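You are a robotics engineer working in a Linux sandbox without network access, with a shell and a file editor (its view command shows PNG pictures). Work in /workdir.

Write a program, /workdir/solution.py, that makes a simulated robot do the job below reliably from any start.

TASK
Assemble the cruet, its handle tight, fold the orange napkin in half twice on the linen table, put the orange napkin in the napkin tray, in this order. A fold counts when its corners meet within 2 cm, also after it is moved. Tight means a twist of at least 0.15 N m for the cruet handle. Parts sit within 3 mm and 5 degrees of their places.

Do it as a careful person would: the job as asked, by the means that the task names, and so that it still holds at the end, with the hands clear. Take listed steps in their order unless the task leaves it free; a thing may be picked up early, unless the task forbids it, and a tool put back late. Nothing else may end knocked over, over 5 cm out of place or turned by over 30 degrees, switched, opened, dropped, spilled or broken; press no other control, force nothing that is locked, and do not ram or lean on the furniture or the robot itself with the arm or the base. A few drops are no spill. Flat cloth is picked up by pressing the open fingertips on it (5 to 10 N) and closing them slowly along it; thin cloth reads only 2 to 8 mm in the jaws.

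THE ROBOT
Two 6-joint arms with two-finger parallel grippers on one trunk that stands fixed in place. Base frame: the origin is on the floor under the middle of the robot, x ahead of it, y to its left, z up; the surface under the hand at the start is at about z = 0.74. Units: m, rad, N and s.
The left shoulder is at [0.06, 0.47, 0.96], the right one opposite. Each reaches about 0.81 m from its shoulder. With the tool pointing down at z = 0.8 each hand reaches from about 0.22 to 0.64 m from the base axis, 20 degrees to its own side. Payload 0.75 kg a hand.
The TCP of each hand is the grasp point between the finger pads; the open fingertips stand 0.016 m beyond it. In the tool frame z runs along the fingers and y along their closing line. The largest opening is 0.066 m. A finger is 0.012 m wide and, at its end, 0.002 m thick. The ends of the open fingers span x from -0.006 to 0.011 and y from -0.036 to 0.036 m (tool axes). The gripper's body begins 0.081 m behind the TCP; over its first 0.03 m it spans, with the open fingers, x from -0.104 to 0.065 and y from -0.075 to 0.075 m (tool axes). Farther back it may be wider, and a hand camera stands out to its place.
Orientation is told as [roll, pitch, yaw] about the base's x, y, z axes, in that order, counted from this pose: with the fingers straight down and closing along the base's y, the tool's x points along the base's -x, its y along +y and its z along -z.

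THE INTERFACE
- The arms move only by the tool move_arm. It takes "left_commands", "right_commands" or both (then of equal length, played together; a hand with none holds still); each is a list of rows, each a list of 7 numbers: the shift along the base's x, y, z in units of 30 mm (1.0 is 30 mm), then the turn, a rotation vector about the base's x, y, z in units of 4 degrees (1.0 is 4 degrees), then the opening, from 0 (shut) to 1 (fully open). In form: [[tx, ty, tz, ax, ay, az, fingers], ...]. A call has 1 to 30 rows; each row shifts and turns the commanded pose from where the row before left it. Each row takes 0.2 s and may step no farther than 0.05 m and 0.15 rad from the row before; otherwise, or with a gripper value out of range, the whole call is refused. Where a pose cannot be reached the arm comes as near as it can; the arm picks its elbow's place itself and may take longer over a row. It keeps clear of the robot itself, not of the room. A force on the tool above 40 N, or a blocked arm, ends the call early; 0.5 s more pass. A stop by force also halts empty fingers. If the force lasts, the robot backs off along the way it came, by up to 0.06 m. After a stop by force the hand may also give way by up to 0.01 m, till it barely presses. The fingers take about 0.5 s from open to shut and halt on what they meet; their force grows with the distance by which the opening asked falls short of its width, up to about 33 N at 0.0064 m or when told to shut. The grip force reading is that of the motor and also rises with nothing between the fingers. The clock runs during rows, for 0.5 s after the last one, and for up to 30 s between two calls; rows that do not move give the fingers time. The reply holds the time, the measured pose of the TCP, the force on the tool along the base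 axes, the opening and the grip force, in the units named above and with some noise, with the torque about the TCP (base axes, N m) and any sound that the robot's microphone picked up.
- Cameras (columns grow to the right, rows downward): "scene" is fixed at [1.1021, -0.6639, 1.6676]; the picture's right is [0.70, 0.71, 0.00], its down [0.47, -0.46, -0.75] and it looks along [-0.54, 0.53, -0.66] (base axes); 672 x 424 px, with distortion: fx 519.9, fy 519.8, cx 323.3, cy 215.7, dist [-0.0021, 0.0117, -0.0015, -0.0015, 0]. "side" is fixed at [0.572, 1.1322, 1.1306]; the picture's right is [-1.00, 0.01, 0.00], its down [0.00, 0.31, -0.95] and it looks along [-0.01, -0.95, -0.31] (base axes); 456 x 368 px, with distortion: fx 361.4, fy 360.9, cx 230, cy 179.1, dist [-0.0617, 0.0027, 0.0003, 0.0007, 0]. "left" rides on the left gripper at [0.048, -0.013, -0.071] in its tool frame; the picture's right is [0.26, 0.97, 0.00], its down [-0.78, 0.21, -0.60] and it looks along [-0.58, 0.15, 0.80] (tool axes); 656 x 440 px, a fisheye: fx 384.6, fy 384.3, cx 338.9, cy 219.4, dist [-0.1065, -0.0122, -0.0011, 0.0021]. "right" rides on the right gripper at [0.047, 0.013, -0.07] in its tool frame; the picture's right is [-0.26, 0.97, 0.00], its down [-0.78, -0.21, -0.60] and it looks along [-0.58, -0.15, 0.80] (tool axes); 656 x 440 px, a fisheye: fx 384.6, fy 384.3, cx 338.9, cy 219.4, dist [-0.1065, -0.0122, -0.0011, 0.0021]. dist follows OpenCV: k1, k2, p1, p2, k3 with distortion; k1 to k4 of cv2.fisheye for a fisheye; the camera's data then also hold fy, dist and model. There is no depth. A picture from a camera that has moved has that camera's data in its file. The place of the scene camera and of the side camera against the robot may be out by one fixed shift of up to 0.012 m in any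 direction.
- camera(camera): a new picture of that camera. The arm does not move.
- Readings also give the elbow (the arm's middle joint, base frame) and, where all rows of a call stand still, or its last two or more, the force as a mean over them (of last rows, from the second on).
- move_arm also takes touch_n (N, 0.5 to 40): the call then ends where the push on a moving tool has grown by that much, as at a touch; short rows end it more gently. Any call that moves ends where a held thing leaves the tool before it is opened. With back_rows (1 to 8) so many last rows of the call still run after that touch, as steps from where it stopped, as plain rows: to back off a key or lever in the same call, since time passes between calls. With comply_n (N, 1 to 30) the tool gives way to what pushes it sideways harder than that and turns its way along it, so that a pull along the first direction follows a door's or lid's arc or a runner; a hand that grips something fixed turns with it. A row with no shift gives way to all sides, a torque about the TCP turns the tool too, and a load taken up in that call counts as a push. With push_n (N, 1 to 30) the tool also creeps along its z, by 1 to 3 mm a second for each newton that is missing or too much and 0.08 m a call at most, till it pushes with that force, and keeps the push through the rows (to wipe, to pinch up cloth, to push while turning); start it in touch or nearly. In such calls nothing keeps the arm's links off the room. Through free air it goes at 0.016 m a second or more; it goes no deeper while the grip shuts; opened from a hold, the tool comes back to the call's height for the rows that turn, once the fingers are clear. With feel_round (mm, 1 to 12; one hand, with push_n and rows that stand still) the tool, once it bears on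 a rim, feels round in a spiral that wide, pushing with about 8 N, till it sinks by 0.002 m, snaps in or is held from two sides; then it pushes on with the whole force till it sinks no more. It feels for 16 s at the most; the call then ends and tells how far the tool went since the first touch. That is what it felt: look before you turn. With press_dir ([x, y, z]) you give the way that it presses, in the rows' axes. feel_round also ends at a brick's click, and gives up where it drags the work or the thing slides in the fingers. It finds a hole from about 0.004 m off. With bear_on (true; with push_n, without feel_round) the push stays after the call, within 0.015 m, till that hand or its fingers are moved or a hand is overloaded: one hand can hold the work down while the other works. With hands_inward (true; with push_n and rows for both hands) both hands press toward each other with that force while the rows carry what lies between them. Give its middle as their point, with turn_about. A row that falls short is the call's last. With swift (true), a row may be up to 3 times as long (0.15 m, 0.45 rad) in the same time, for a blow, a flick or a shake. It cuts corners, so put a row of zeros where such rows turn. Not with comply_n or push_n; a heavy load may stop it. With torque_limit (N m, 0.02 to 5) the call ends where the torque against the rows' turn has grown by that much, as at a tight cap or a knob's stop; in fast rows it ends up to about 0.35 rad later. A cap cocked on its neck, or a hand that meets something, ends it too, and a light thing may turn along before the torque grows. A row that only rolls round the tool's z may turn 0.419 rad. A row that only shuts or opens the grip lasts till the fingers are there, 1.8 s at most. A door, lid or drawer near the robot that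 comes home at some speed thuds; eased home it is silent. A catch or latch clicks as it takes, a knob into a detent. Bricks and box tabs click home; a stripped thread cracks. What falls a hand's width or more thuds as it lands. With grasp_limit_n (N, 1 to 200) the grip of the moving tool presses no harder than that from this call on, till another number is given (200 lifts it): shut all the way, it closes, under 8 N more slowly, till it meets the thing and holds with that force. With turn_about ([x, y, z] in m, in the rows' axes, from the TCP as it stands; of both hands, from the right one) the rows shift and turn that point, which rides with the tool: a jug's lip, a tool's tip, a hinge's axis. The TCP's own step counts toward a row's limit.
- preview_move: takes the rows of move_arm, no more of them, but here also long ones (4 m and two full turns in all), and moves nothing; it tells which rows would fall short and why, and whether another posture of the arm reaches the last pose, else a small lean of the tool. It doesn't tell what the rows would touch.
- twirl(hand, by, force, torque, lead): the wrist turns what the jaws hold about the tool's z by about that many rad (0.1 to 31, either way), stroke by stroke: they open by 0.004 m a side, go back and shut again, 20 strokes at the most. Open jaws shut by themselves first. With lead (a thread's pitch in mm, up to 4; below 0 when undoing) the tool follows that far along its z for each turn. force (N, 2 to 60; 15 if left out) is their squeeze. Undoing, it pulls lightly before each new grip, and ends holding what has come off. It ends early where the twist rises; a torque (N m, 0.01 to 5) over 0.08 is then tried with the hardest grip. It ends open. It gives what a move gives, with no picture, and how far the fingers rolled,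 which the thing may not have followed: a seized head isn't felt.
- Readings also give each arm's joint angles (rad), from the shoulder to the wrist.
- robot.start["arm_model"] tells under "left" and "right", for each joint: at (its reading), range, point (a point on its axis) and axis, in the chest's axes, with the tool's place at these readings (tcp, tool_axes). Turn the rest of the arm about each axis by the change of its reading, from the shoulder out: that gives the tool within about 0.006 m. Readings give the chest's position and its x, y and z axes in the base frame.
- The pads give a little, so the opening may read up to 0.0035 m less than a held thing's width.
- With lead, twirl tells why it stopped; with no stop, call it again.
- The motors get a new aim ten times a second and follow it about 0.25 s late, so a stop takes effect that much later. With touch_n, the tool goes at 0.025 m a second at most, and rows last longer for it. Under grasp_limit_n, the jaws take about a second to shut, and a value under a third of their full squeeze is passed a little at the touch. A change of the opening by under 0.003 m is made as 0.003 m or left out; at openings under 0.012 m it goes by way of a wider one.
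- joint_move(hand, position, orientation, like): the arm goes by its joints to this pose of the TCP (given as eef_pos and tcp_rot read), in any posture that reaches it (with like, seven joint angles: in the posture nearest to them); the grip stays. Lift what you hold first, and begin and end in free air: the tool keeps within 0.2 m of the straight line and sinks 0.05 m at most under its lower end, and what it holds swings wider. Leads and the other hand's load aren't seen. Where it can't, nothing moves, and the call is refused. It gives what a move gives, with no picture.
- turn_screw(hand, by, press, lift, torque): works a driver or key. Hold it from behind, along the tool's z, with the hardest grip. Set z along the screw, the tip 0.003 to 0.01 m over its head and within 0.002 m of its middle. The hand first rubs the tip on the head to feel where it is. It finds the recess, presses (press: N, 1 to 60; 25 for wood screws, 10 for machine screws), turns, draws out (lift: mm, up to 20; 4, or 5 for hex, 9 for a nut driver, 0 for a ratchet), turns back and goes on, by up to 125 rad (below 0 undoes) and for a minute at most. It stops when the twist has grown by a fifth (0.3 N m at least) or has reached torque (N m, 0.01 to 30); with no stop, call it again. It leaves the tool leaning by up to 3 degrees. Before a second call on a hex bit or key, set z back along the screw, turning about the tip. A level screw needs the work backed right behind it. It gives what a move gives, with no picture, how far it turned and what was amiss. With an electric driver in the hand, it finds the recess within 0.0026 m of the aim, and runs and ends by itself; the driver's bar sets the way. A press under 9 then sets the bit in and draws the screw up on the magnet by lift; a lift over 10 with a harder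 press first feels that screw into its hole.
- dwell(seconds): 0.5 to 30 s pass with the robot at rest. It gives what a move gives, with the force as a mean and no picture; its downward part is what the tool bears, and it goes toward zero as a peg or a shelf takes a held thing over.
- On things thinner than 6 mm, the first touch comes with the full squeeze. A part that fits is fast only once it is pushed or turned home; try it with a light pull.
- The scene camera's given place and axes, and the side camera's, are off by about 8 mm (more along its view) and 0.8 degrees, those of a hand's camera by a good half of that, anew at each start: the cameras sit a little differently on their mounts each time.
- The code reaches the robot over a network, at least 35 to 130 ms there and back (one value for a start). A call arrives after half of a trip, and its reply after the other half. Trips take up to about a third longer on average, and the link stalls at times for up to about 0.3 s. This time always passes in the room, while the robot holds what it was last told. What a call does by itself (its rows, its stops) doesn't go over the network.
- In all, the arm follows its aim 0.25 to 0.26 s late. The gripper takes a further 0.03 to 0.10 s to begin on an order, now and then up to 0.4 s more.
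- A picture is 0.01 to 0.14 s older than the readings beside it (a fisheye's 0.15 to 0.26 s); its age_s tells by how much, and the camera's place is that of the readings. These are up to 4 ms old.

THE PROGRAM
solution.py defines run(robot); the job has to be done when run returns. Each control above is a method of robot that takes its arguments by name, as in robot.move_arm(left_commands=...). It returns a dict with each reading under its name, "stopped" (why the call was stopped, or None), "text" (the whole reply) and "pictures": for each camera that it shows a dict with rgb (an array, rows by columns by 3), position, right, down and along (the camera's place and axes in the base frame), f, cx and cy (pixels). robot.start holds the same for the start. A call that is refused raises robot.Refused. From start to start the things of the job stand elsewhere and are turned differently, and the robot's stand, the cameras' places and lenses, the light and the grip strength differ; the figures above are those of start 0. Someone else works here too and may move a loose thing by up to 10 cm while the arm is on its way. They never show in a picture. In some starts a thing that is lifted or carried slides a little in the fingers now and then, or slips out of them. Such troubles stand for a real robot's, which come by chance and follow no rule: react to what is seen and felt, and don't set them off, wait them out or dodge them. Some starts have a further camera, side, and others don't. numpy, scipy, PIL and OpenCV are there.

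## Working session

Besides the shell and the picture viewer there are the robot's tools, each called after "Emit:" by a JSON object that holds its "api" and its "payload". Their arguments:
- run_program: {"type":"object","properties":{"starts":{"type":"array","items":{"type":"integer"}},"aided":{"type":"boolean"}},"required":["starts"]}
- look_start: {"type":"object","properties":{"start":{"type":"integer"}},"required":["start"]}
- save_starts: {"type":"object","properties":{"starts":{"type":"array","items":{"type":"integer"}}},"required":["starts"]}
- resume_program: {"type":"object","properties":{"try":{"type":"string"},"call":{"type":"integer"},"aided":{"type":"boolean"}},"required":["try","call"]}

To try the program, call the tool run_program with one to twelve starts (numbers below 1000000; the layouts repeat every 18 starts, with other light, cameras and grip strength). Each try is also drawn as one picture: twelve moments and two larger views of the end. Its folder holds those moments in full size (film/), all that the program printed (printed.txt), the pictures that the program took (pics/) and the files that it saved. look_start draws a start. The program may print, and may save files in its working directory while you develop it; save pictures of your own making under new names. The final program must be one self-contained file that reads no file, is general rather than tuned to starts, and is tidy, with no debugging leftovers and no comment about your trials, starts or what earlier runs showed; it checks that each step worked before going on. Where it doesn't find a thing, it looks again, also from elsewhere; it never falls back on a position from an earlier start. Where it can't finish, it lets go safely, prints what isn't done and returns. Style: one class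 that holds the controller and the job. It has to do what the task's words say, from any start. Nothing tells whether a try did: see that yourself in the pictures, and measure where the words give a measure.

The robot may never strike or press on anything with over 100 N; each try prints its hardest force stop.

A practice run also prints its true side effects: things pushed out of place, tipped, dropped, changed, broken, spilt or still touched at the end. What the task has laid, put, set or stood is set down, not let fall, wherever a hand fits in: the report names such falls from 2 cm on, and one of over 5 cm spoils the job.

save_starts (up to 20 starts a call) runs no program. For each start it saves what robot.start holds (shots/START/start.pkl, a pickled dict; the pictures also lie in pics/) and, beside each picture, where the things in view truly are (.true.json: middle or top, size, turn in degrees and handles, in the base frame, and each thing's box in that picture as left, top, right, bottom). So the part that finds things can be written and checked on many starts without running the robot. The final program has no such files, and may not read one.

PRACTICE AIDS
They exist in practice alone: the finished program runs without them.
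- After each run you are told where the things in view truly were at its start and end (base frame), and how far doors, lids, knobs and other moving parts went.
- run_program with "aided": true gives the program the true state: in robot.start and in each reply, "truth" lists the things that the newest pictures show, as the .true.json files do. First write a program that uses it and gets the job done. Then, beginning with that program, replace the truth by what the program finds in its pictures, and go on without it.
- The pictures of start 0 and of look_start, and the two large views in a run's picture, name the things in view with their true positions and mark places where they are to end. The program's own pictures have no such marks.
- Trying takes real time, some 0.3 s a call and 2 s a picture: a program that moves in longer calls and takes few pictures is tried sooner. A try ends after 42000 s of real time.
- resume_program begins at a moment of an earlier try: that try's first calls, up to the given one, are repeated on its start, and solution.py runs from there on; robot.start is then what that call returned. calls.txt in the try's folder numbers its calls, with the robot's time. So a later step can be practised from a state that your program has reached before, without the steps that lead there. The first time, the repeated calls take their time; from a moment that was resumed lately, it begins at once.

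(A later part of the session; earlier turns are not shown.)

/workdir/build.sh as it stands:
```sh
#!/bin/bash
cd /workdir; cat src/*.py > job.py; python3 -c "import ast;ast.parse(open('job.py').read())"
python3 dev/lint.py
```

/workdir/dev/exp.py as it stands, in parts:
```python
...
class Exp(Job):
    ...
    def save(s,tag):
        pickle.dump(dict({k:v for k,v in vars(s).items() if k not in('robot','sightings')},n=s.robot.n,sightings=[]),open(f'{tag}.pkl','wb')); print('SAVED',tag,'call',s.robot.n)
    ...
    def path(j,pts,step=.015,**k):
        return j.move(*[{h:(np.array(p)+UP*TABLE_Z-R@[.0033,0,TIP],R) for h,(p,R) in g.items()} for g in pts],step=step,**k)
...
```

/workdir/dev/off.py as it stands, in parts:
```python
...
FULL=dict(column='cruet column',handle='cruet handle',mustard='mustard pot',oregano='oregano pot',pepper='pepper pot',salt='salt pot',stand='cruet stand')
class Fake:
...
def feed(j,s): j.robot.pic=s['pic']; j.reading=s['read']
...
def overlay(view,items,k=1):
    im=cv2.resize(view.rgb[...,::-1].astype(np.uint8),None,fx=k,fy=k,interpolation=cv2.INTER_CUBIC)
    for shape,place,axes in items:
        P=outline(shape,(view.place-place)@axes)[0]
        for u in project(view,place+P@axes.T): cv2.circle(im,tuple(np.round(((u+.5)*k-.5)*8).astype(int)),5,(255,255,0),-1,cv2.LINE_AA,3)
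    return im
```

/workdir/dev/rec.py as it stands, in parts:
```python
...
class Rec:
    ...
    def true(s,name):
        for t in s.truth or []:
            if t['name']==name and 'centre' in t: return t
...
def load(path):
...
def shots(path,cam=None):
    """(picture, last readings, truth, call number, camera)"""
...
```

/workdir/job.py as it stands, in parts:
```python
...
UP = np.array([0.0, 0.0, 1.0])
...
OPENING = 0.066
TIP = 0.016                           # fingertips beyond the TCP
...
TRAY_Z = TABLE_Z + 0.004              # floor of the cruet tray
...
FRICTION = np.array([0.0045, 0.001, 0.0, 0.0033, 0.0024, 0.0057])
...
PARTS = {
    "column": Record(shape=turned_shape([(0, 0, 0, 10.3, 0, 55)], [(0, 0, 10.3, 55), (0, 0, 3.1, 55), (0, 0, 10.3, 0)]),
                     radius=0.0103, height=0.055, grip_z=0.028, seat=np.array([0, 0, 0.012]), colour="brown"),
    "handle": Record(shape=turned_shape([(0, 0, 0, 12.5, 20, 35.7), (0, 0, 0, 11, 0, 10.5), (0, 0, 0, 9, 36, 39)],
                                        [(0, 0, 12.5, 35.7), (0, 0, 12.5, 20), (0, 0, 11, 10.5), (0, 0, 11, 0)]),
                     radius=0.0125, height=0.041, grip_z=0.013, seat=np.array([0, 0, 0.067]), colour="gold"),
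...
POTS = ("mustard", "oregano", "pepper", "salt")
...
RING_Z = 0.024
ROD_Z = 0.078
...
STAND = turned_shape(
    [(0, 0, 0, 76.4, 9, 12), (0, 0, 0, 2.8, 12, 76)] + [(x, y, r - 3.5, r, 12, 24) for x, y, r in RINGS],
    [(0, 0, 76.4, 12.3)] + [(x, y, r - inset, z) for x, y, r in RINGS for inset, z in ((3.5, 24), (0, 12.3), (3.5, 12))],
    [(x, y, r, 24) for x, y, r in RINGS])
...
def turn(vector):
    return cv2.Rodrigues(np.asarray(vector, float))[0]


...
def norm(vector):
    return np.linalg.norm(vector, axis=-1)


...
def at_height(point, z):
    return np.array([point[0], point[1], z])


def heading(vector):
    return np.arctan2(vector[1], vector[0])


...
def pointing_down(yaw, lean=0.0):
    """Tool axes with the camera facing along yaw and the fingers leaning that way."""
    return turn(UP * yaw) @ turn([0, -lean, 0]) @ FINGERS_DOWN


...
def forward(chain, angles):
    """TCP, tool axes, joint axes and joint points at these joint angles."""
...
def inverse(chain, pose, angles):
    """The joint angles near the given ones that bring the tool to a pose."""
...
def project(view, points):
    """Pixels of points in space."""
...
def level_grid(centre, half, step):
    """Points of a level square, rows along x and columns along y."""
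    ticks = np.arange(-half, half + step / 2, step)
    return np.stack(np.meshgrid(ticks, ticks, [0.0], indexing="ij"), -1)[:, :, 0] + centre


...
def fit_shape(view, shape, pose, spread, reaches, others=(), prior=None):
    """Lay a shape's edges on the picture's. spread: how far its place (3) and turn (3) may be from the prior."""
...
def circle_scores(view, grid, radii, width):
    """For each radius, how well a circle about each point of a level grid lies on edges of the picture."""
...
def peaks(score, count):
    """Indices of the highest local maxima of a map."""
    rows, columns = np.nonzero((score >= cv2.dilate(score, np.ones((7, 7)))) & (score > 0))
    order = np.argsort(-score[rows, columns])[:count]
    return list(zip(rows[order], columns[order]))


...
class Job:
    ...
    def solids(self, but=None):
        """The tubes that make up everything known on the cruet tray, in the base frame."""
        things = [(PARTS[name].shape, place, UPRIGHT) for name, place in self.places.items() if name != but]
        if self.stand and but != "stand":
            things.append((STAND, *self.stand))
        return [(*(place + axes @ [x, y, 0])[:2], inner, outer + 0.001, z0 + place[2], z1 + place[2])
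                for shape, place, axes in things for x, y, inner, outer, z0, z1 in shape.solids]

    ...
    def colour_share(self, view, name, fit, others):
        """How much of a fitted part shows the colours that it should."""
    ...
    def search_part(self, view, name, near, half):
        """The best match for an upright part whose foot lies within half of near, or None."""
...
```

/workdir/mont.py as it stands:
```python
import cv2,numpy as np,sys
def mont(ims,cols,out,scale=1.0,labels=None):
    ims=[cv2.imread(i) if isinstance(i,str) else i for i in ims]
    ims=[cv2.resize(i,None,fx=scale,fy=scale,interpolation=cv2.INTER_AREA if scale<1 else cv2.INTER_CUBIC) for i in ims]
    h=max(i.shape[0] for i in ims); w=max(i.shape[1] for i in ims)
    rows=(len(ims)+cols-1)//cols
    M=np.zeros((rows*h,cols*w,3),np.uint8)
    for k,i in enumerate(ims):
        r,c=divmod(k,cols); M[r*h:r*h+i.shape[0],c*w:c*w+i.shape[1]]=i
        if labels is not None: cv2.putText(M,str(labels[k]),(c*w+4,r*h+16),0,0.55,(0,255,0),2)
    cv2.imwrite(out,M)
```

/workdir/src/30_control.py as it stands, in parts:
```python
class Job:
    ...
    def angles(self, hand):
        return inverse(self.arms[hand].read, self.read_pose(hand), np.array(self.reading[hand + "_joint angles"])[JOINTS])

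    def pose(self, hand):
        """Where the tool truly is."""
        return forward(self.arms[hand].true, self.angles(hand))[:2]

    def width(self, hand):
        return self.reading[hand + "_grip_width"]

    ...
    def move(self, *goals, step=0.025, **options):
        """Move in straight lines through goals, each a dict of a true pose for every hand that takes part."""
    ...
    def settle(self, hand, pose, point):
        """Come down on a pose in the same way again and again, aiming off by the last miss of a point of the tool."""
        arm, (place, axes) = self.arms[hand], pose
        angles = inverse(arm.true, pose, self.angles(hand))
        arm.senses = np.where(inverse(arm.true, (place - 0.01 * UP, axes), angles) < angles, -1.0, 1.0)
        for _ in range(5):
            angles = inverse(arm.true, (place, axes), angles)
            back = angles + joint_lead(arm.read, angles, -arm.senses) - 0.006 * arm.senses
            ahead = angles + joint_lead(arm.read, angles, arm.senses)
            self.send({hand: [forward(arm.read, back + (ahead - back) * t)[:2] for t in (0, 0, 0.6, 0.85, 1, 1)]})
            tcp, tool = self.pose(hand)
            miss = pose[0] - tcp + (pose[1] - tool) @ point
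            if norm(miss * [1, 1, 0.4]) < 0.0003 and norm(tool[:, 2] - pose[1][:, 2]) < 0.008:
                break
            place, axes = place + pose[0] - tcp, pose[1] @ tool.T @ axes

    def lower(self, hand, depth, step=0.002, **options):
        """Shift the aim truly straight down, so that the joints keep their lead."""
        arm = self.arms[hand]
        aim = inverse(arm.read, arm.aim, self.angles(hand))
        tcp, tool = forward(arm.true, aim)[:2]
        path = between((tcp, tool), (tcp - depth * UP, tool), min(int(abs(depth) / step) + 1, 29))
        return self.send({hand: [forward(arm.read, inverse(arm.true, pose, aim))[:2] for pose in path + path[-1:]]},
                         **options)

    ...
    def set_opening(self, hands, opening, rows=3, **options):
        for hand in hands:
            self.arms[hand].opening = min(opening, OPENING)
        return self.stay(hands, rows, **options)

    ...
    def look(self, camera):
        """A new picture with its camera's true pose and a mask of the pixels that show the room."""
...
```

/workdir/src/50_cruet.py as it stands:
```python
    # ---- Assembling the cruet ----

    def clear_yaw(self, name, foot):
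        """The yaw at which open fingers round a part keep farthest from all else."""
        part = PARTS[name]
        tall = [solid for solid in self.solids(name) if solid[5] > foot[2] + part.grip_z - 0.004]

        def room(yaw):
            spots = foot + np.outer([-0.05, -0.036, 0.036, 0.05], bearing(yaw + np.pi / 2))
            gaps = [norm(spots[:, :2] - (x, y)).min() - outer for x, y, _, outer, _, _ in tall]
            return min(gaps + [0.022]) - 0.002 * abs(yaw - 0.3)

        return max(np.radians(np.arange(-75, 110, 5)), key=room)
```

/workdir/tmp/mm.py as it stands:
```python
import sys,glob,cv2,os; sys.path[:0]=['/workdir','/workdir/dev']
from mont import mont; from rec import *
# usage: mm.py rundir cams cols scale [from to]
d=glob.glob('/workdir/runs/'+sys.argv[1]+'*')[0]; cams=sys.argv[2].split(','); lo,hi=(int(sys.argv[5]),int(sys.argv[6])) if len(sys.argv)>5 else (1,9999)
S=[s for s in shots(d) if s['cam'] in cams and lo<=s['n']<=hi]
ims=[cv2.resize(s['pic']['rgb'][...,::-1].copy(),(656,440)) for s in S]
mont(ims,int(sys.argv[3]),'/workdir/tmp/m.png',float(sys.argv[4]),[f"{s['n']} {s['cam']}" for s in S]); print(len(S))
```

```bash
cd /workdir && cat runs/016*/out.txt | cut -c1-220
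```

```text
OFF (0, 0)
    55 [-1.5  0.9 80.1] [-0.3  0.0] [0.9, 0.5, 3.9] None
    56 [-0.9 -0.3 80.1] [ 0.2  0.1] [-1.5, -1.3, 2.9] None
    57 [ 0.6 -0.5 80.4] [-0.0 -0.1] [-0.2, -0.5, 3.2] None
    58 [  0.3   1.2  81.9] [ 0.1 -0.0] [0.4, -1.1, 3.0] None
    59 [-1.8  0.2 80.0] [-0.6  0.1] [-1.8, -0.8, 2.4] None
    60 [-1.6  0.7 77.8] [-0.6  0.0] [-1.3, -0.5, 2.8] None
    61 [-0.4  0.9 76.3] [-0.4  0.1] [2.1, -0.5, 4.3] None
    62 [-0.2  0.8 73.6] [-0.4  0.1] [1.6, 0.4, 3.8] None
true rel [-1.0  0.0 74.0] [ 489.0 -324.0  744.0]
    64 [-7.7 -1.8 78.1] [-2.1 -0.5] [1.4, 0.0, -5.9] None
OFF (1, 0)
    65 [-0.8  0.5 79.2] [ 0.0  0.1] [1.7, -0.5, 4.2] None
    66 [  0.5   0.5  80.2] [-0.2 -0.0] [-0.1, -0.4, 2.8] None
    67 [ 0.1 -0.3 80.3] [-0.3 -0.1] [-1.7, -1.3, 2.4] None
    68 [  1.8   0.9  82.4] [ 0.3  0.1] [2.1, 1.1, 4.0] None
    69 [ 2.6 -0.5 81.2] [-0.2 -0.0] [1.0, -0.2, 2.6] None
    70 [ 2.6 -0.6 78.8] [-0.2 -0.0] [2.4, 0.2, 2.8] None
    71 [ 3.5 -0.5 77.3] [ 0.0  0.0] [5.9, 1.1, 7.2] None
    72 [ 3.9 -0.3 77.0] [ 0.2  0.1] [4.8, 0.3, 7.4] None
true rel [  9.0   0.0  78.0] [ 484.0 -325.0  744.0]
    74 [-6.9 -2.6 79.0] [-2.3 -0.8] [-0.2, -0.7, -6.1] None
OFF (-1, 0)
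    75 [-1.1  0.9 80.2] [-0.2 -0.0] [1.9, -0.9, 3.9] None
    76 [-2.2 -0.5 80.7] [ 0.1  0.0] [1.9, 0.3, 4.2] None
    77 [-1.8  0.1 79.3] [-0.4  0.1] [-1.9, -0.9, 1.7] None
    78 [-1.1  0.4 82.2] [ 0.4  0.1] [2.5, 0.3, 3.2] None
    79 [-0.0  0.4 80.7] [-0.1 -0.1] [-1.9, -1.1, 2.4] None
    80 [  0.1   0.6  79.4] [-0.1 -0.1] [2.5, -0.2, 4.4] None
    81 [-0.1  0.7 77.0] [-0.1 -0.1] [-0.5, -0.2, 3.9] None
    82 [  1.2   1.0  76.7] [ 0.1  0.1] [2.5, 0.9, 7.7] None
true rel [  5.0   1.0  78.0] [ 484.0 -325.0  744.0]
    84 [-7.5 -1.6 78.9] [-2.0 -0.7] [-2.1, -0.8, -5.0] None
OFF (0, 1)
    85 [-1.2  0.9 78.7] [ 0.1  0.1] [0.6, -0.1, 3.8] None
    86 [-0.4  1.9 79.9] [-0.5  0.1] [2.1, 1.0, 3.7] None
    87 [-2.2  1.1 80.8] [-0.2 -0.0] [-4.0, -0.8, 2.3] None
    88 [-0.0  1.1 79.9] [-0.0 -0.1] [2.7, -0.2, 1.6] None
    89 [  2.3   1.6  82.3] [ 0.3 -0.0] [0.4, -0.8, 4.4] None
    90 [  2.6   1.5  80.7] [ 0.3 -0.1] [0.1, 0.3, 3.2] None
    91 [  2.0   1.3  78.3] [ 0.3 -0.1] [0.8, -0.3, 3.6] None
    92 [  2.6   1.7  76.7] [ 0.4 -0.1] [3.4, -0.3, 7.1] None
true rel [  7.0   2.0  78.0] [ 484.0 -325.0  744.0]
    94 [-6.1 -0.8 80.3] [-1.8 -0.8] [0.5, -1.4, -6.4] None
OFF (0, -1)
    95 [-1.3 -0.3 78.9] [ 0.1  0.2] [2.0, 0.3, 3.3] None
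    96 [ 0.0 -2.1 81.2] [-0.0 -0.1] [2.5, 0.1, 3.5] None
    97 [-1.4 -0.7 78.2] [-0.7 -0.2] [-2.7, -2.6, 1.4] None
    98 [ 2.3 -0.8 82.4] [ 0.4  0.0] [1.9, -0.6, 2.9] None
    99 [-2.4  0.2 79.7] [-0.3  0.1] [-3.8, -2.9, 1.1] None
    100 [-2.6  0.1 77.9] [-0.4  0.0] [-1.7, -1.5, 3.5] None
    101 [-2.2  0.2 76.5] [-0.4  0.1] [-1.0, -2.0, 3.8] None
    102 [-0.4  0.8 76.3] [ 0.0  0.2] [-0.2, -1.0, 8.2] None
true rel [  4.0   1.0  78.0] [ 484.0 -325.0  744.0]
    104 [-9.1 -1.5 78.3] [-2.1 -0.4] [-0.4, 0.2, -6.2] None
OFF (2, 0)
    105 [  1.2   1.1  78.0] [ 0.1  0.2] [3.0, 0.6, 3.6] None
    106 [ 1.3 -0.6 80.0] [-0.3 -0.1] [-0.5, -0.8, 3.0] None
    107 [  2.9   1.2  81.1] [ 0.2  0.1] [0.7, 0.0, 3.0] None
    108 [ 0.5 -1.0 80.2] [-0.5  0.0] [-1.7, -0.7, 2.4] None
    109 [  3.3   1.7  83.0] [ 0.4 -0.2] [1.0, -0.1, 3.1] None
    110 [  2.5   2.2  80.6] [ 0.3 -0.0] [1.5, 0.1, 3.7] None
    111 [  2.4   2.1  76.9] [ 0.1 -0.1] [-0.4, 0.2, 3.8] None
    112 [  2.9   2.3  76.4] [ 0.3 -0.0] [3.0, 1.2, 5.8] None
true rel [  7.0   3.0  78.0] [ 484.0 -325.0  744.0]
    114 [-5.7 -0.6 78.9] [-1.8 -0.8] [0.7, -0.2, -6.6] None
OFF (-2, 0)
    115 [-4.2  1.6 77.4] [-0.3  0.1] [2.7, 0.6, 3.4] None
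    116 [-1.1 -0.0 81.3] [ 0.1 -0.0] [1.5, -0.7, 3.1] None
    117 [-2.0  0.5 80.2] [-0.1  0.1] [-0.3, -0.6, 3.6] None
    118 [-1.5 -0.8 80.3] [ 0.2 -0.2] [-0.2, -0.2, 2.2] None
    119 [-2.4 -0.4 81.2] [ 0.1  0.0] [-0.4, -1.6, 3.2] None
    120 [-2.0 -0.2 80.1] [ 0.1  0.0] [1.0, -0.3, 3.4] None
    121 [-1.8 -0.1 78.5] [ 0.1  0.0] [2.0, 0.5, 3.9] None
    122 [-1.2  0.0 76.5] [ 0.1  0.1] [1.3, -0.3, 4.6] None
true rel [  3.0   1.0  78.0] [ 484.0 -325.0  744.0]
    124 [-9.7 -2.2 79.5] [-1.9 -0.7] [0.4, -0.6, -6.7] None
OFF (0, 0)
    125 [-0.3  0.2 77.4] [-0.2  0.2] [1.6, -0.4, 3.4] None
    126 [-0.4 -0.5 81.0] [-0.1  0.1] [0.5, -0.6, 2.2] None
    127 [-0.2  1.1 79.6] [ 0.1 -0.1] [-1.0, -0.6, 3.0] None
    128 [-0.3  0.9 81.4] [ 0.2  0.1] [-1.2, -1.2, 2.3] None
    129 [  0.0   0.5  81.6] [-0.2 -0.0] [-0.5, -0.1, 2.3] None
    130 [-0.3  0.6 79.5] [-0.2  0.0] [0.1, 0.1, 3.7] None
    131 [-0.0  0.6 77.0] [-0.2  0.0] [2.8, 0.3, 4.2] None
    132 [  0.3   0.7  76.5] [-0.1  0.1] [0.3, -1.0, 6.8] None
true rel [  5.0   1.0  78.0] [ 484.0 -325.0  744.0]
    134 [-8.2 -2.1 79.0] [-2.2 -0.7] [-0.7, -1.4, -6.8] None
    135 [-1.3  1.9 77.0] [-0.1  0.4] [1.4, -0.9, 3.6] None
    136 [-0.6  0.0 80.6] [ 0.1  0.0] [2.2, 0.5, 2.7] None
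    137 [ 0.8 -0.9 80.2] [ 0.0 -0.2] [-1.1, -0.6, 2.8] None
    138 [  0.6   0.2  81.8] [ 0.1  0.1] [0.5, -1.0, 3.6] None
    139 [-0.2 -0.3 80.1] [-0.1 -0.1] [-1.1, -1.1, 2.8] None
    140 [ 0.1 -0.0 76.7] [-0.1 -0.1] [-4.6, -2.4, -0.3] stopped in row 6 (right hand): the force on the tool changed by as much as was asked; the commanded pose now lies on the row's line, as far along as the tool got
    141 [  2.6   0.9  76.1] [ 0.4  0.1] [0.1, 0.0, -1.0] stopped in row 4 (right hand): the force on the tool changed by as much as was asked; the commanded pose now lies on the row's line, as far along as the tool got
true rel [  7.0   1.0  77.0] [ 484.0 -325.0  744.0]
```

```bash
cd /workdir
cat > tmp/patch.py <<'E'
import re
p='/workdir/src/30_control.py'; s=open(p).read()
s=s.replace("        for _ in range(5):\n            angles = inverse(arm.true, (place, axes), angles)","        for attempt in range(8):\n            angles = inverse(arm.true, (place, axes), angles)")
a=s.index("            if norm(miss * [1, 1, 0.4])"); b=s.index("    def lower(")
s=s[:a]+'''            if norm(miss * [1, 1, 0.3]) < 0.0006 + 0.00005 * attempt:
                break
            place = place + miss / min(attempt + 1.3, 3)

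'''+s[b:]
open(p,'w').write(s)
E
python3 tmp/patch.py
cat >> src/50_cruet.py <<'E'
    def carry(self, pose, height):
        """Take the right hand up to a height, across and down to a pose."""
        tcp, tool = self.pose("right")
        return self.move({"right": (at_height(tcp, max(height, tcp[2])), tool)},
                         {"right": (at_height(pose[0], max(height, pose[0][2])), pose[1])}, {"right": pose})

    def seat(self, name):
        return self.stand[0] + self.stand[1] @ PARTS[name].seat

    def holds(self, name):
        return abs(self.width("right") + 0.0015 - 2 * PARTS[name].radius) < 0.0035

    def held_pose(self):
        tcp, tool = self.pose("right")
        return tcp + tool @ self.held[0], tool @ self.held[1]

    def sight_held(self, name):
        """Measure the held part and the stand in one picture; returns whether both were seen."""
        view, (tcp, tool) = self.look("right"), self.pose("right")
        part = fit_shape(view, PARTS[name].shape, self.held_pose(), [0.003] * 3 + [0.05, 0.05, 0.001], (6, 4, 3, 2))
        self.held = (part.place - tcp) @ tool, tool.T @ part.axes
        self.places[name] = part.place
        stand = fit_shape(view, STAND, self.stand, [0.003, 0.003, 0.001, 0.005, 0.005, 0.05], (6, 4, 3, 2),
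                          self.solids("stand"))
        self.stand = stand.place, turn(UP * heading(stand.axes[:, 0]))
        return part, stand

    def pick(self, name):
        part, foot = PARTS[name], self.places[name]
        axes = pointing_down(self.clear_yaw(name, foot))
        self.arms["right"].opening = min(OPENING, 2 * part.radius + 0.022)
        self.carry((foot + UP * (part.height + TIP + 0.015), axes), TRAY_Z + 0.125)
        fit = self.search_part(self.look("right"), name, foot, 0.025)
        foot = self.places[name] = at_height(fit.place, foot[2])
        self.move({"right": (foot + UP * (part.grip_z + TIP), axes)}, step=0.01)
        self.set_opening(["right"], 0)
        tcp, tool = self.pose("right")
        self.held = (foot - tcp) @ tool * [1, 0, 1], tool.T
        return fit

    def wiggle(self, hand, radius):
        """Lead the fingertips round in a small spiral by the wrist, whose joints stick least."""
        arm = self.arms[hand]
        aim = inverse(arm.read, arm.aim, self.angles(hand)) - arm.senses * FRICTION * [0, 0, 0, 1, 1, 0]
        spiral = [(radius * t / 0.27 + 0.003) * np.array([0, 0, 0, np.cos(14 * t), np.sin(14 * t), 0])
                  for t in np.linspace(0.2, 1, 16)]
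        self.send({hand: [forward(arm.read, aim + offset)[:2] for offset in spiral + [0, 0]]})

    def enter(self, name, mouth, depth):
        """Bring the held part's foot through the mouth of its seat to a depth; returns whether it went in."""
        axes = pointing_down(self.clear_yaw(name, self.seat(name)))
        axes = turn(np.cross(axes @ self.held[1][:, 2], UP)) @ axes
        self.settle("right", (at_height(self.seat(name), self.stand[0][2] + mouth + 0.003) - axes @ self.held[0], axes),
                    self.held[0])
        bottom = self.stand[0][2] + mouth - depth
        self.lower("right", self.held_pose()[0][2] - bottom)
        if self.held_pose()[0][2] > bottom + 0.002:
            self.wiggle("right", 0.0025)
        return self.held_pose()[0][2] < bottom + 0.002

E
./build.sh
cat > solution.py <<'E'
import sys; sys.path[:0]=['/workdir/dev']
from exp import *
from off import FULL,foot
def run(robot):
    j=Exp(robot,'015_start0/seen'); R='right'
    mm=lambda v:(np.array(v)*1000).round(1)
    send=j.send
    def s2(*a,**k):
        r=send(*a,**k)
        if j.held and V: p,T=j.held_pose(); print('   ',j.robot.n,mm(p-j.seat(n)),np.degrees(T[:2,2]),j.reading['right_wrist_force'],j.width(R),(r or '')[:80])
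        return r
    j.send=s2
    def rel(l):
        print('  ',l,'true rel',mm(foot(j.robot.truth,n)-foot(j.robot.truth,'stand')-PARTS[n].seat),j.robot.true(FULL[n])['tilt'],mm(foot(j.robot.truth,'stand')),j.robot.true(FULL['stand'])['yaw'])
    def sight(l):
        p,s=j.sight_held(n); print('  ',l,'seen',mm(p.place-j.seat(n)),np.degrees(p.axes[:2,2]),f'{p.support:.2f} {p.count} {s.support:.2f} {s.count}',mm(j.held[0])); rel(l)
    for n in ('column','pepper','salt','oregano','mustard','handle'):
        V=0; part=PARTS[n]; f=j.pick(n); print(n,mm(f.place-foot(j.robot.truth,n)),f'{f.support:.2f} {f.colour:.2f}',j.width(R),j.holds(n))
        mouth=RING_Z if n in POTS else ROD_Z
        T=pointing_down(j.clear_yaw(n,j.seat(n)))
        j.carry((at_height(j.seat(n),TRAY_Z+mouth+.012)-T@j.held[0],T),TRAY_Z+.095+j.held[0][2]); V=1
        for k in range(3):
            sight('hover')
            if n=='handle': j.save('handle'); return
            if j.enter(n,mouth,.006): break
            p,T=j.pose(R); j.move({R:(p+UP*.012,T)})
        else: return
        j.lower(R,j.held_pose()[0][2]-j.seat(n)[2]+.003,.004,touch_n=14); sight('down')
        j.set_opening([R],2*part.radius+.014); j.held=None; p,T=j.pose(R); j.move({R:(p+UP*.065,T)},step=.015)
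        f=j.search_part(j.look(R),n,j.seat(n),.02); print('   after',mm(f.place-j.seat(n)),f'{f.support:.2f} {f.colour:.2f}'); rel('after')
E
```

```text
(no output)
```

Emit:
{"api": "resume_program", "payload": {"try": "015_start0", "call": 27, "aided": true}}

```text
start 0: the program crashed; ended at 200 s after 107 calls; force stops 0; side effects: cr handle is still touched; picture: runs/017_start0/film.png
truly, at the start (base frame, m): salt pot middle [0.355, -0.272, 0.775], turned -90.0 degrees; pepper pot middle [0.355, -0.342, 0.775], turned -90.0 degrees; oregano pot middle [0.433, -0.45, 0.775], turned -90.0 degrees; mustard pot middle [0.352, -0.418, 0.775], turned -90.0 degrees; cruet column middle [0.5, -0.45, 0.771], turned -90.0 degrees; cruet handle middle [0.55, -0.42, 0.764], turned -90.0 degrees; orange napkin middle [0.452, 0.001, 0.741], its own corners [[0.273, 0.178, 0.741], [0.278, -0.178, 0.741], [0.629, -0.172, 0.741], [0.625, 0.174, 0.741]], 98% lying open; linen table top [0.545, -0.02, 0.74], turned -90.0 degrees; napkin tray top [0.445, 0.32, 0.745], turned -90.0 degrees; cruet tray middle [0.445, -0.36, 0.746], turned -90.0 degrees; cruet stand middle [0.489, -0.324, 0.783], turned -90.0 degrees; napkin tray middle [0.445, 0.32, 0.755], turned -90.0 degrees
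truly, at the end (base frame, m): salt pot middle [0.515, -0.348, 0.799], turned -150.0 degrees; pepper pot middle [0.522, -0.289, 0.787], turned -115.0 degrees; oregano pot middle [0.456, -0.29, 0.787], turned -110.0 degrees; mustard pot middle [0.455, -0.356, 0.787], turned -65.0 degrees; cruet column middle [0.489, -0.322, 0.783], turned -91.0 degrees; cruet handle middle [0.49, -0.324, 0.861], turned -65.0 degrees; orange napkin middle [0.452, 0.001, 0.741], its own corners [[0.273, 0.178, 0.741], [0.278, -0.178, 0.741], [0.629, -0.172, 0.741], [0.625, 0.174, 0.741]], 98% lying open; linen table top [0.545, -0.02, 0.74], turned -90.0 degrees; napkin tray top [0.445, 0.32, 0.745], turned -90.0 degrees; cruet stand middle [0.489, -0.323, 0.783], turned -90.0 degrees; cruet tray middle [0.445, -0.36, 0.746], turned -90.0 degrees; napkin tray middle [0.445, 0.32, 0.755], turned -90.0 degrees
Traceback (most recent call last):
  File "solution.py", line 24, in run
    if n=='handle': j.save('handle'); return
                    ~~~~~~^^^^^^^^^^
  File "/workdir/dev/exp.py", line 17, in save
    pickle.dump(dict({k:v for k,v in vars(s).items() if k not in('robot','sightings')},n=s.robot.n,sightings=[]),open(f'{tag}.pkl','wb')); print('SAVED',tag,'call',s.robot.n)
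    ~~~~~~~~~~~^^^^^^^^^^^^^^^^^^^^^^^^^^^^^^^^^^^^^^^^^^^^^^^^^^^^^^^^^^^^^^^^^^^^^^^^^^^^^^^^^^^^^^^^^^^^^^^^^^^^^^^^^^^^^^^^^^^^^^^^^^
AttributeError: Can't get local object 'run.<locals>.s2'
```

```bash
cd /workdir && cat runs/017*/out.txt | cut -c1-220;  python3 tmp/mm.py 017 right 4 .5 26 999
```

```text
column [-1.6  0.3  0.7] 0.91 1.00 0.0186 True
   hover seen [-4.8 -0.7 73.7] [ 1.0  0.7] 0.72 72 0.86 731 [-3.2 -0.2 42.0]
   hover true rel [-4.0  0.0 75.0] 1 [ 489.0 -324.0  744.0] -90.0
    34 [-3.0  0.4 67.0] [ 0.3 -0.2] [3.2, -0.1, 2.6] 0.0186 
    35 [-0.4  0.1 67.7] [ 0.2 -0.0] [-1.2, -1.0, 2.6] 0.0186 
    36 [  0.1   0.4  60.9] [ 0.3  0.1] [1.2, -0.2, 3.3] 0.0186 
    37 [-0.5  1.2 -1.0] [ 0.3 -0.2] [2.0, -0.5, 5.8] 0.0186 
   down seen [-0.3  0.3 -0.6] [ 0.7  0.1] 0.65 73 0.77 522 [-2.7 -0.1 41.8]
   down true rel [ 0.0  0.0  0.0] 1 [ 488.0 -323.0  744.0] -90.0
    39 [-0.8 -0.2 -2.1] [ 0.5  0.3] [3.1, 0.2, 3.8] 0.0346 
   after [-0.7  0.6 -0.0] 0.82 1.00
   after true rel [ 0.0  0.0  0.0] 0 [ 488.0 -323.0  744.0] -90.0
pepper [-1.0 -0.3  0.2] 0.65 0.88 0.0405 True
   hover seen [-1.7 -0.1 22.5] [-0.9  0.6] 0.70 109 0.78 484 [-1.9 -0.3 38.4]
   hover true rel [-2.3 -0.3 22.0] 1 [ 489.0 -323.0  744.0] -90.0
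    48 [-2.1 -0.8 12.5] [ 0.4 -0.0] [0.1, -0.7, 5.8] 0.0405 
    49 [-0.5  0.3 13.7] [ 0.3 -0.0] [0.9, -0.1, 3.2] 0.0405 
    50 [-1.5  1.1 13.4] [ 0.4 -0.1] [2.5, 0.4, 2.6] 0.0405 
    51 [-0.1 -0.3 15.4] [ 0.4 -0.0] [0.9, 0.5, 2.9] 0.0405 
    52 [-1.1 -0.1  5.0] [ 0.5  0.1] [-2.0, -0.9, 2.6] 0.0405 
    53 [ 0.5  0.7  1.4] [ 0.3 -0.1] [0.9, 0.7, 5.9] 0.0405 
   down seen [ 1.1  0.1  1.1] [ 0.2  0.4] 0.66 110 0.73 461 [-1.9 -0.7 38.4]
   down true rel [ 0.7 -0.3  0.0] 1 [ 488.0 -323.0  744.0] -90.0
    55 [-0.5  0.0 -2.6] [ 0.6  0.5] [-2.0, -1.4, 4.4] 0.0555 
   after [-0.0  0.3 -0.2] 0.69 0.88
   after true rel [ 0.7  0.7  0.0] 0 [ 488.0 -323.0  744.0] -90.0
salt [ 7.3  2.9  0.4] 0.26 0.56 0.0304 True
   hover seen [-2.7 -0.0 19.7] [-0.0  0.2] 0.22 84 0.71 389 [-2.4 -0.3 40.3]
   hover true rel [-9.3  7.3 21.0] 1 [ 488.0 -323.0  744.0] -90.0
    64 [-2.6  0.6 12.6] [ 0.2 -0.0] [1.4, -0.7, 3.5] 0.0306 
    65 [-1.7  1.0 14.7] [ 0.1 -0.2] [-0.8, 0.7, 1.8] 0.0306 
    66 [ 0.3 -0.7 14.9] [ 0.2 -0.2] [1.4, -0.1, 2.0] 0.0306 
    67 [-0.4 -0.2 14.7] [ 0.2 -0.4] [-1.4, -0.4, 2.4] 0.0306 
    68 [-0.1  0.0 10.5] [ 0.2 -0.3] [-3.1, -1.5, 9.7] 0.0306 
    69 [  0.9   0.8  10.6] [ 0.1 -0.4] [-2.7, -1.0, 8.3] 0.0306 
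    70 [  0.1   0.8  22.8] [ 0.1 -0.3] [0.0, -1.6, -6.4] 0.0306 
   hover seen [  1.2   1.0  21.0] [-0.4 -1.5] 0.18 87 0.69 398 [-3.0  0.7 42.0]
   hover true rel [-7.3  8.3 24.0] 1 [ 489.0 -323.0  744.0] -90.0
    72 [-1.9 -1.8 13.2] [ 0.2 -0.1] [1.5, -0.5, 3.9] 0.0306 
    73 [-1.4  0.6 14.7] [ 0.2  0.2] [1.2, -0.6, 4.1] 0.0306 
    74 [  0.8   0.4  14.4] [ 0.0  0.2] [2.1, 0.3, 3.4] 0.0306 
    75 [ 1.3 -0.2 14.7] [ 0.1 -0.2] [1.9, -0.5, 2.2] 0.0306 
    76 [-0.5 -0.5 15.9] [ 0.1  0.1] [1.3, -1.0, 2.7] 0.0306 
    77 [-0.6  1.0  9.0] [-0.1  0.0] [4.6, 1.1, 9.4] 0.0306 
    78 [-0.3  1.8  8.9] [ 0.1 -0.3] [-3.5, -1.3, 8.2] 0.0306 
    79 [-1.0  1.5 22.4] [ 0.0 -0.2] [-0.3, -0.6, -6.5] 0.0306 
   hover seen [-1.8  1.2 20.9] [-0.2 -0.8] 0.22 88 0.72 374 [-2.9  0.8 42.8]
   hover true rel [-9.3  9.3 25.0] 1 [ 489.0 -323.0  744.0] -90.0
    81 [-2.6 -0.9 14.1] [ 0.1 -0.1] [2.1, -1.5, 2.8] 0.0306 
    82 [-0.6  0.2 13.5] [ 0.2  0.2] [0.7, -0.5, 2.9] 0.0306 
    83 [  0.1   0.8  15.3] [-0.0  0.2] [2.5, -0.7, 3.2] 0.0306 
    84 [  1.1   0.4  15.0] [ 0.1 -0.0] [2.2, -0.6, 3.1] 0.0306 
    85 [  0.8   0.8  13.9] [-0.0 -0.1] [2.7, -0.5, 3.4] 0.0306 
    86 [-1.4 -0.4 14.9] [ 0.0  0.1] [2.3, -0.5, 3.2] 0.0306 
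    87 [-1.2 -0.1 15.7] [ 0.0  0.1] [2.6, -1.6, 2.6] 0.0306 
    88 [ 0.6 -1.3 14.5] [-0.0  0.0] [2.7, 0.3, 3.7] 0.0306 
    89 [ 0.1 -0.6  7.9] [-0.0  0.0] [2.6, -1.1, 6.6] 0.0306 
    90 [ 0.8 -0.5  8.0] [-0.2  0.0] [-6.6, -0.7, 0.7] 0.0306 stopped in row 4 (right hand): the force on the tool changed by as much as was a
   down seen [ 1.5 -0.2  8.3] [-0.6 -0.5] 0.27 89 0.66 347 [-3.2  1.4 43.1]
   down true rel [-7.3  8.3 12.0] 2 [ 489.0 -323.0  744.0] -90.0
    92 [ 3.5  0.5  8.3] [-1.1 -0.7] [8.0, 0.8, 0.0] 0.0454 
   after [-5.8  2.6  0.4] 0.33 1.00
   after true rel [-8.3  8.3 12.0] 0 [ 489.0 -323.0  744.0] -90.0
oregano [-2.7  3.5  1.0] 0.73 0.81 0.0354 True
   hover seen [ 2.9 -1.1 32.4] [-0.7  0.6] 0.75 111 0.81 431 [ 2.3 -0.7 48.3]
   hover true rel [ 3.3 -1.3 31.0] 0 [ 489.0 -323.0  744.0] -90.0
    101 [ 1.6 -0.8 22.5] [-0.3 -1.2] [2.3, 0.7, 3.4] 0.0354 
    102 [ 1.4 -0.2 17.6] [-0.5 -1.1] [2.0, 1.6, 3.5] 0.0354 
    103 [ 0.4 -1.0 16.7] [-0.6 -1.1] [0.2, 0.5, 2.2] 0.0354 
    104 [  0.8   0.4  15.2] [-0.7 -1.2] [-0.1, -0.5, 2.4] 0.0354 
    105 [ 0.1 -0.6 15.4] [-0.5 -1.2] [3.4, 0.2, 3.7] 0.0354 
    106 [-0.6 -0.3  5.8] [-0.4 -1.2] [1.0, -0.7, 2.4] 0.0354 
    107 [-0.3  0.1  1.9] [-0.5 -1.3] [-2.1, -1.2, 11.0] 0.0354 
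   down seen [-1.2  1.2  2.9] [ 0.3 -2.4] 0.65 112 0.75 309 [  3.5   0.3  47.7]
   down true rel [ 0.3 -1.3  0.0] 2 [ 489.0 -323.0  744.0] -90.0
    109 [-2.2  2.3 -1.8] [ 0.6 -2.3] [-2.7, -1.5, 2.5] 0.0514 
   after [-0.2 -0.1  1.0] 0.66 0.44
   after true rel [ 0.3 -0.3  0.0] 0 [ 489.0 -323.0  744.0] -90.0
mustard [-1.6  3.0  0.3] 0.76 1.00 0.0464 True
   hover seen [ 2.5 -2.5 33.3] [-0.8  0.0] 0.79 150 0.76 268 [ 1.0 -1.0 50.1]
   hover true rel [ 2.3 -2.7 32.0] 0 [ 489.0 -323.0  744.0] -90.0
    118 [ 0.4 -1.2 22.8] [ 0.4 -1.3] [3.1, -0.4, 2.8] 0.0464 
    119 [  0.4   1.0  17.0] [ 0.5 -1.2] [1.7, -0.1, 2.6] 0.0464 
    120 [ 0.7 -0.5 15.5] [ 0.5 -1.2] [2.1, 0.2, 2.7] 0.0464 
    121 [  0.9   0.6  15.5] [ 0.4 -1.1] [2.5, -0.3, 3.5] 0.0464 
    122 [  0.1   0.7  16.0] [ 0.4 -1.3] [2.6, -0.3, 2.9] 0.0464 
    123 [-0.5  0.2  5.8] [ 0.5 -1.2] [1.8, 0.1, 3.1] 0.0464 
    124 [-0.4  0.2  1.7] [ 0.4 -1.3] [-0.7, 0.1, 10.7] 0.0464 
   down seen [-1.1  0.1  1.7] [ 0.9 -1.4] 0.84 150 0.69 237 [ 1.4 -0.7 49.9]
   down true rel [ 0.3 -0.7  0.0] 2 [ 489.0 -323.0  744.0] -90.0
    126 [-1.3  0.9 -2.2] [ 1.1 -1.5] [2.3, 0.5, 3.3] 0.0624 
   after [-1.4 -0.3  1.1] 0.85 0.96
   after true rel [-0.7  0.3  0.0] 0 [ 489.0 -323.0  744.0] -90.0
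handle [-0.7  1.8  0.1] 0.65 0.80 0.0245 True
   hover seen [ 0.5 -1.1 30.3] [-1.2  0.8] 0.74 80 0.75 272 [ 3.5 -0.6 35.7]
   hover true rel [ 1.0 -1.0 29.0] 0 [ 489.0 -323.0  744.0] -90.0
24
```

View /workdir/tmp/m.png

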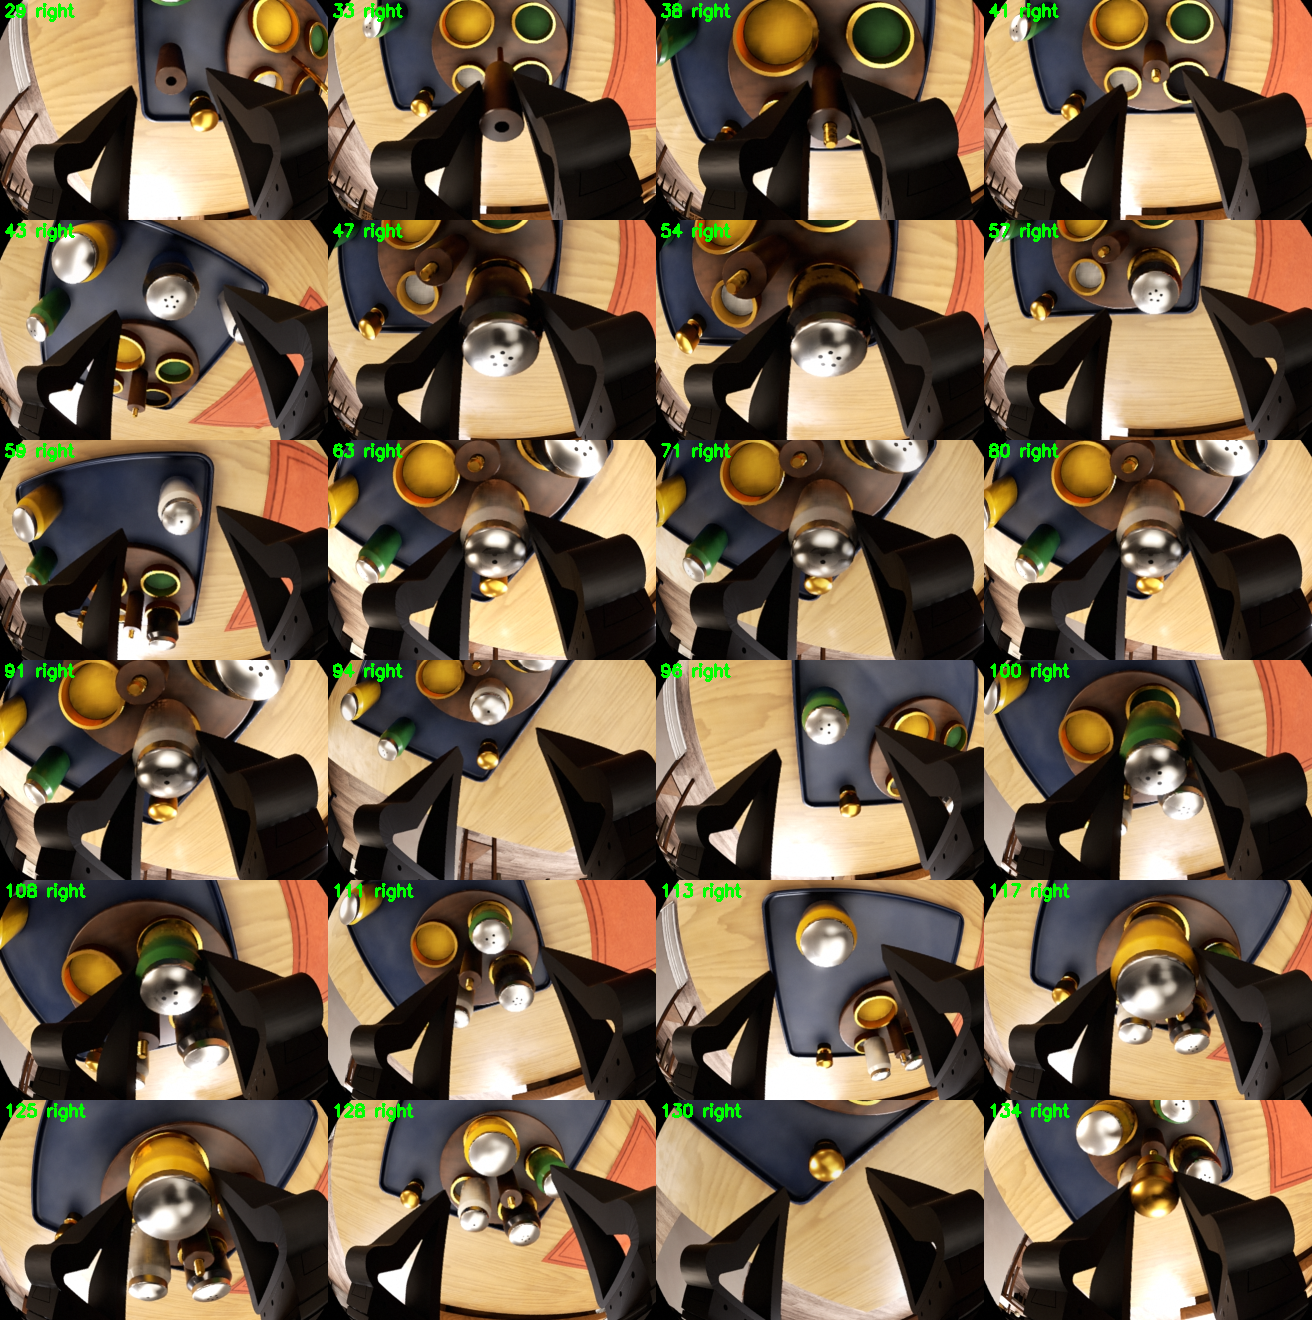

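```bash
cd /workdir && cat > tmp/salt.py <<'E'
import sys; sys.path[:0]=['/workdir/dev','/workdir']
from off import *
import pickle
d=pickle.load(open('runs/015_start0/seen.pkl','rb')); S=shots(17,'right')
j=Job.__new__(Job); vars(j).update(d); j.robot=Fake(None)
ims=[]
for n,name in ((59,'salt'),(63,'salt'),(94,'salt'),(43,'pepper'),(96,'oregano'),(113,'mustard')):
    s=[s for s in S if s['n']==n][0]; feed(j,s); v=j.look('right'); p=foot(s['truth'],name)+[-.0018,.001,0]
    f=fit_shape(v,PARTS[name].shape,(p,UPRIGHT),[.003,.003,.001,.001,.001,.001],(3,2,2)); print(name,(f.place-p)*1e3,f.support)
    u=project(v,p+UP*.045)*2.5; 
    for im in (overlay(v,[],2.5),overlay(v,[(PARTS[name].shape,f.place,f.axes)],2.5)):
        ims.append(cv2.getRectSubPix(im,(330,480),tuple(u)))
mont(ims,4,'tmp/m.png',1,['']*len(ims))
E
python3 tmp/salt.py
```

```text
salt [-0.9 -0.3  0.8] 0.8039511716365815
salt [-0.2  1.0  1.1] 0.6931016457449529
salt [ 0.1 -0.0  0.9] 0.8618421052631579
pepper [-0.3 -0.3  0.6] 0.6183359122408029
oregano [ 0.1  0.5  0.9] 0.7344099171908505
mustard [ 0.2 -0.0  0.0] 0.7791501354114175
```

View /workdir/tmp/m.png

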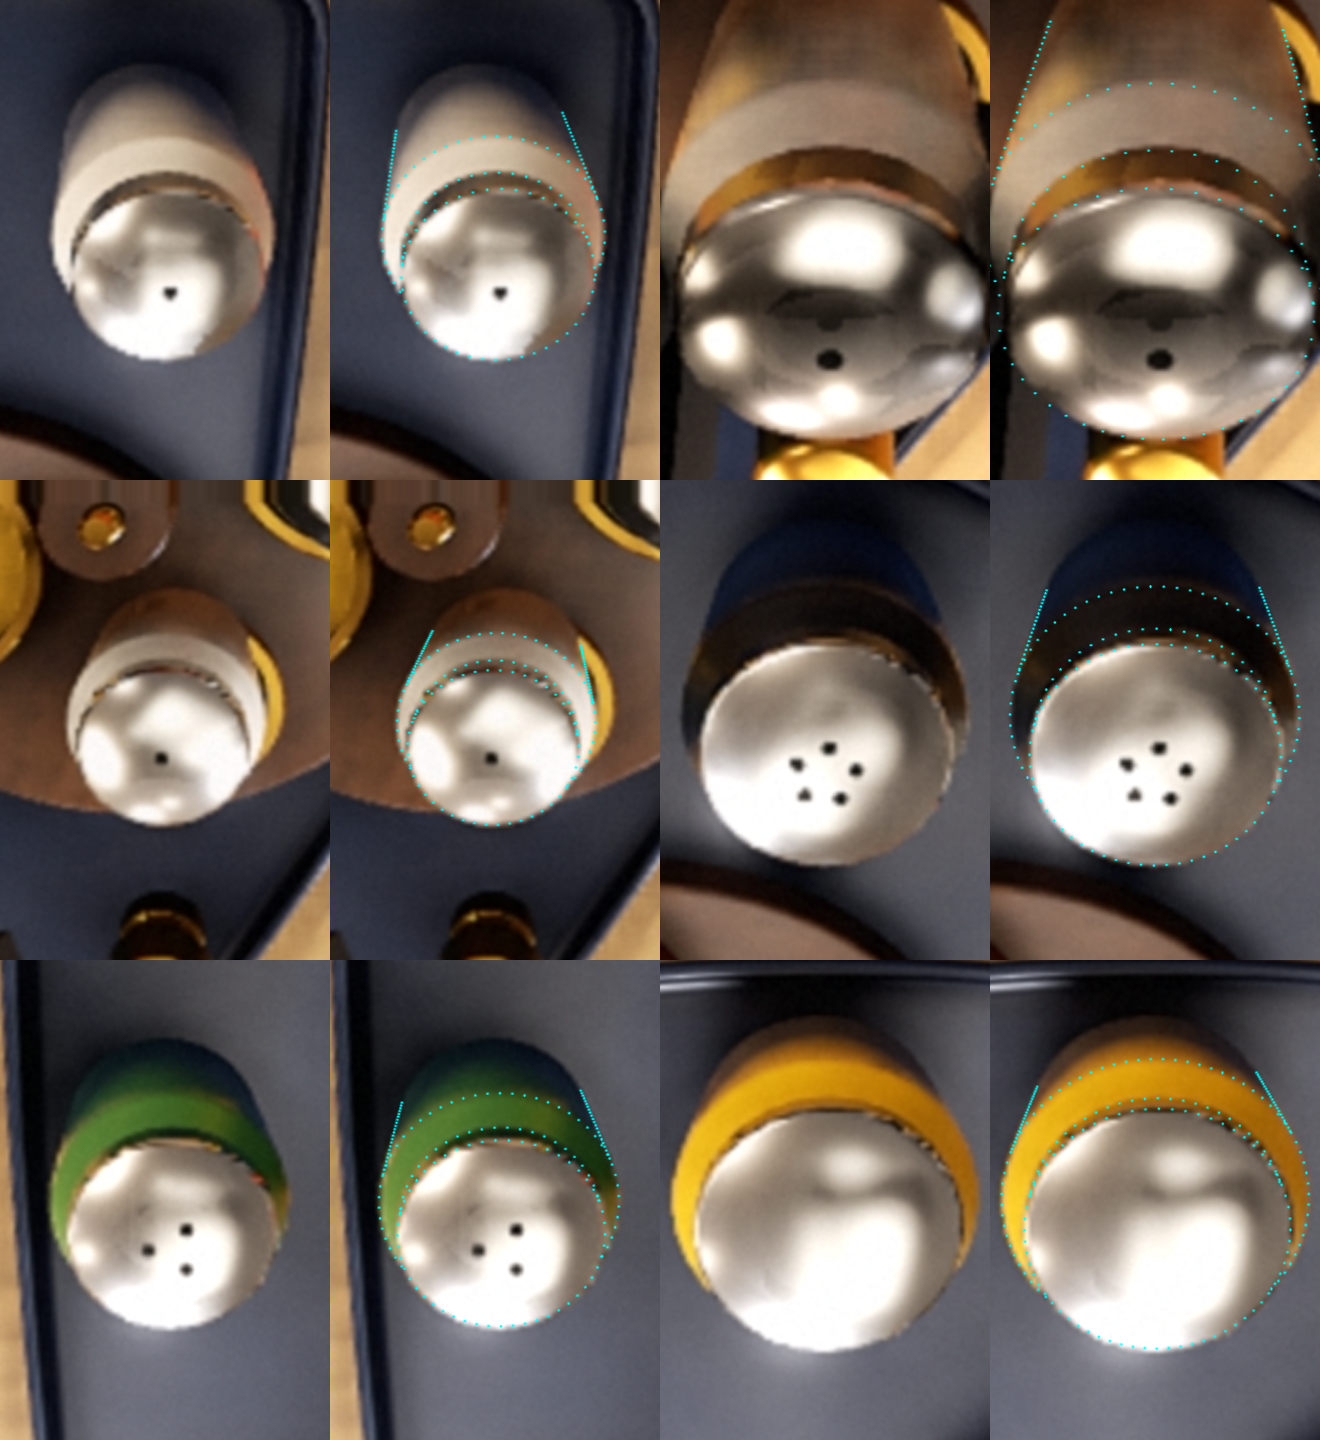

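```bash
cd /workdir && cat > tmp/salt2.py <<'E'
import sys; sys.path[:0]=['/workdir/dev','/workdir']
from off import *
import pickle
d=pickle.load(open('runs/015_start0/seen.pkl','rb')); S=shots(17,'right')
j=Job.__new__(Job); vars(j).update(d); j.robot=Fake(None)
s=[s for s in S if s['n']==59][0]; feed(j,s); view=j.look('right'); name='salt'; p=foot(s['truth'],name)+[-.0018,.001,0]
near=j.places[name]; half=.025
part, others = PARTS[name], j.solids(name)
_, _, radius, z = part.shape.circles[0]
grid = level_grid(near + UP * z, half + 0.025, 0.001)
score = circle_scores(view, grid, [radius], 0.001)[0]
print(part.shape.circles*1000,part.shape.solids*1000)
for peak in peaks(score,8):
    fit = fit_shape(view, part.shape, (grid[peak] - UP * z, UPRIGHT), [0.01, 0.01, 0.001, 1e-3, 1e-3, 1e-3],(4, 3, 2), others)
    print(score[peak],(grid[peak]-p)*1e3,(fit.place-p)*1e3,fit.support,fit.count,j.colour_share(view,name,fit,others))
E
python3 tmp/salt2.py
```

```text
[[  0.0   0.0  12.8  58.0]
 [  0.0   0.0  12.8  52.0]
 [  0.0   0.0  16.0  46.0]] [[  0.0   0.0   0.0  16.0   0.0  46.0]
 [  0.0   0.0   0.0  12.8  52.0  58.0]]
0.6506516 [-2.1 -2.0 57.9] [-1.1 -1.0 -0.7] 0.238394638299942 150 0.72
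0.5569929 [-8.1 -3.0 57.9] [-7.3 -3.0 -0.7] 0.1977878920983948 149 0.28
0.4148935 [-35.1   6.0  57.9] [-34.9   5.8   0.4] 0.17418086489564494 152 0.0
0.37845647 [ 48.9 -15.0  57.9] [ 48.9 -15.1  -0.1] 0.11258962789648458 152 0.05
0.29500037 [  9.9   2.0  57.9] [ 9.1  1.9  0.4] 0.25785581588745116 150 0.56
0.22817637 [ 23.9   7.0  57.9] [23.6  6.9 -0.1] 0.2585350302670965 151 0.425
0.22717783 [ 28.9 -30.0  57.9] [ 29.8 -30.1  -0.0] 0.10065485422427838 117 0.0
0.20049384 [-34.1 -20.0  57.9] [-33.7 -20.6  -0.2] 0.12307742473326232 152 0.07407407407407407
```

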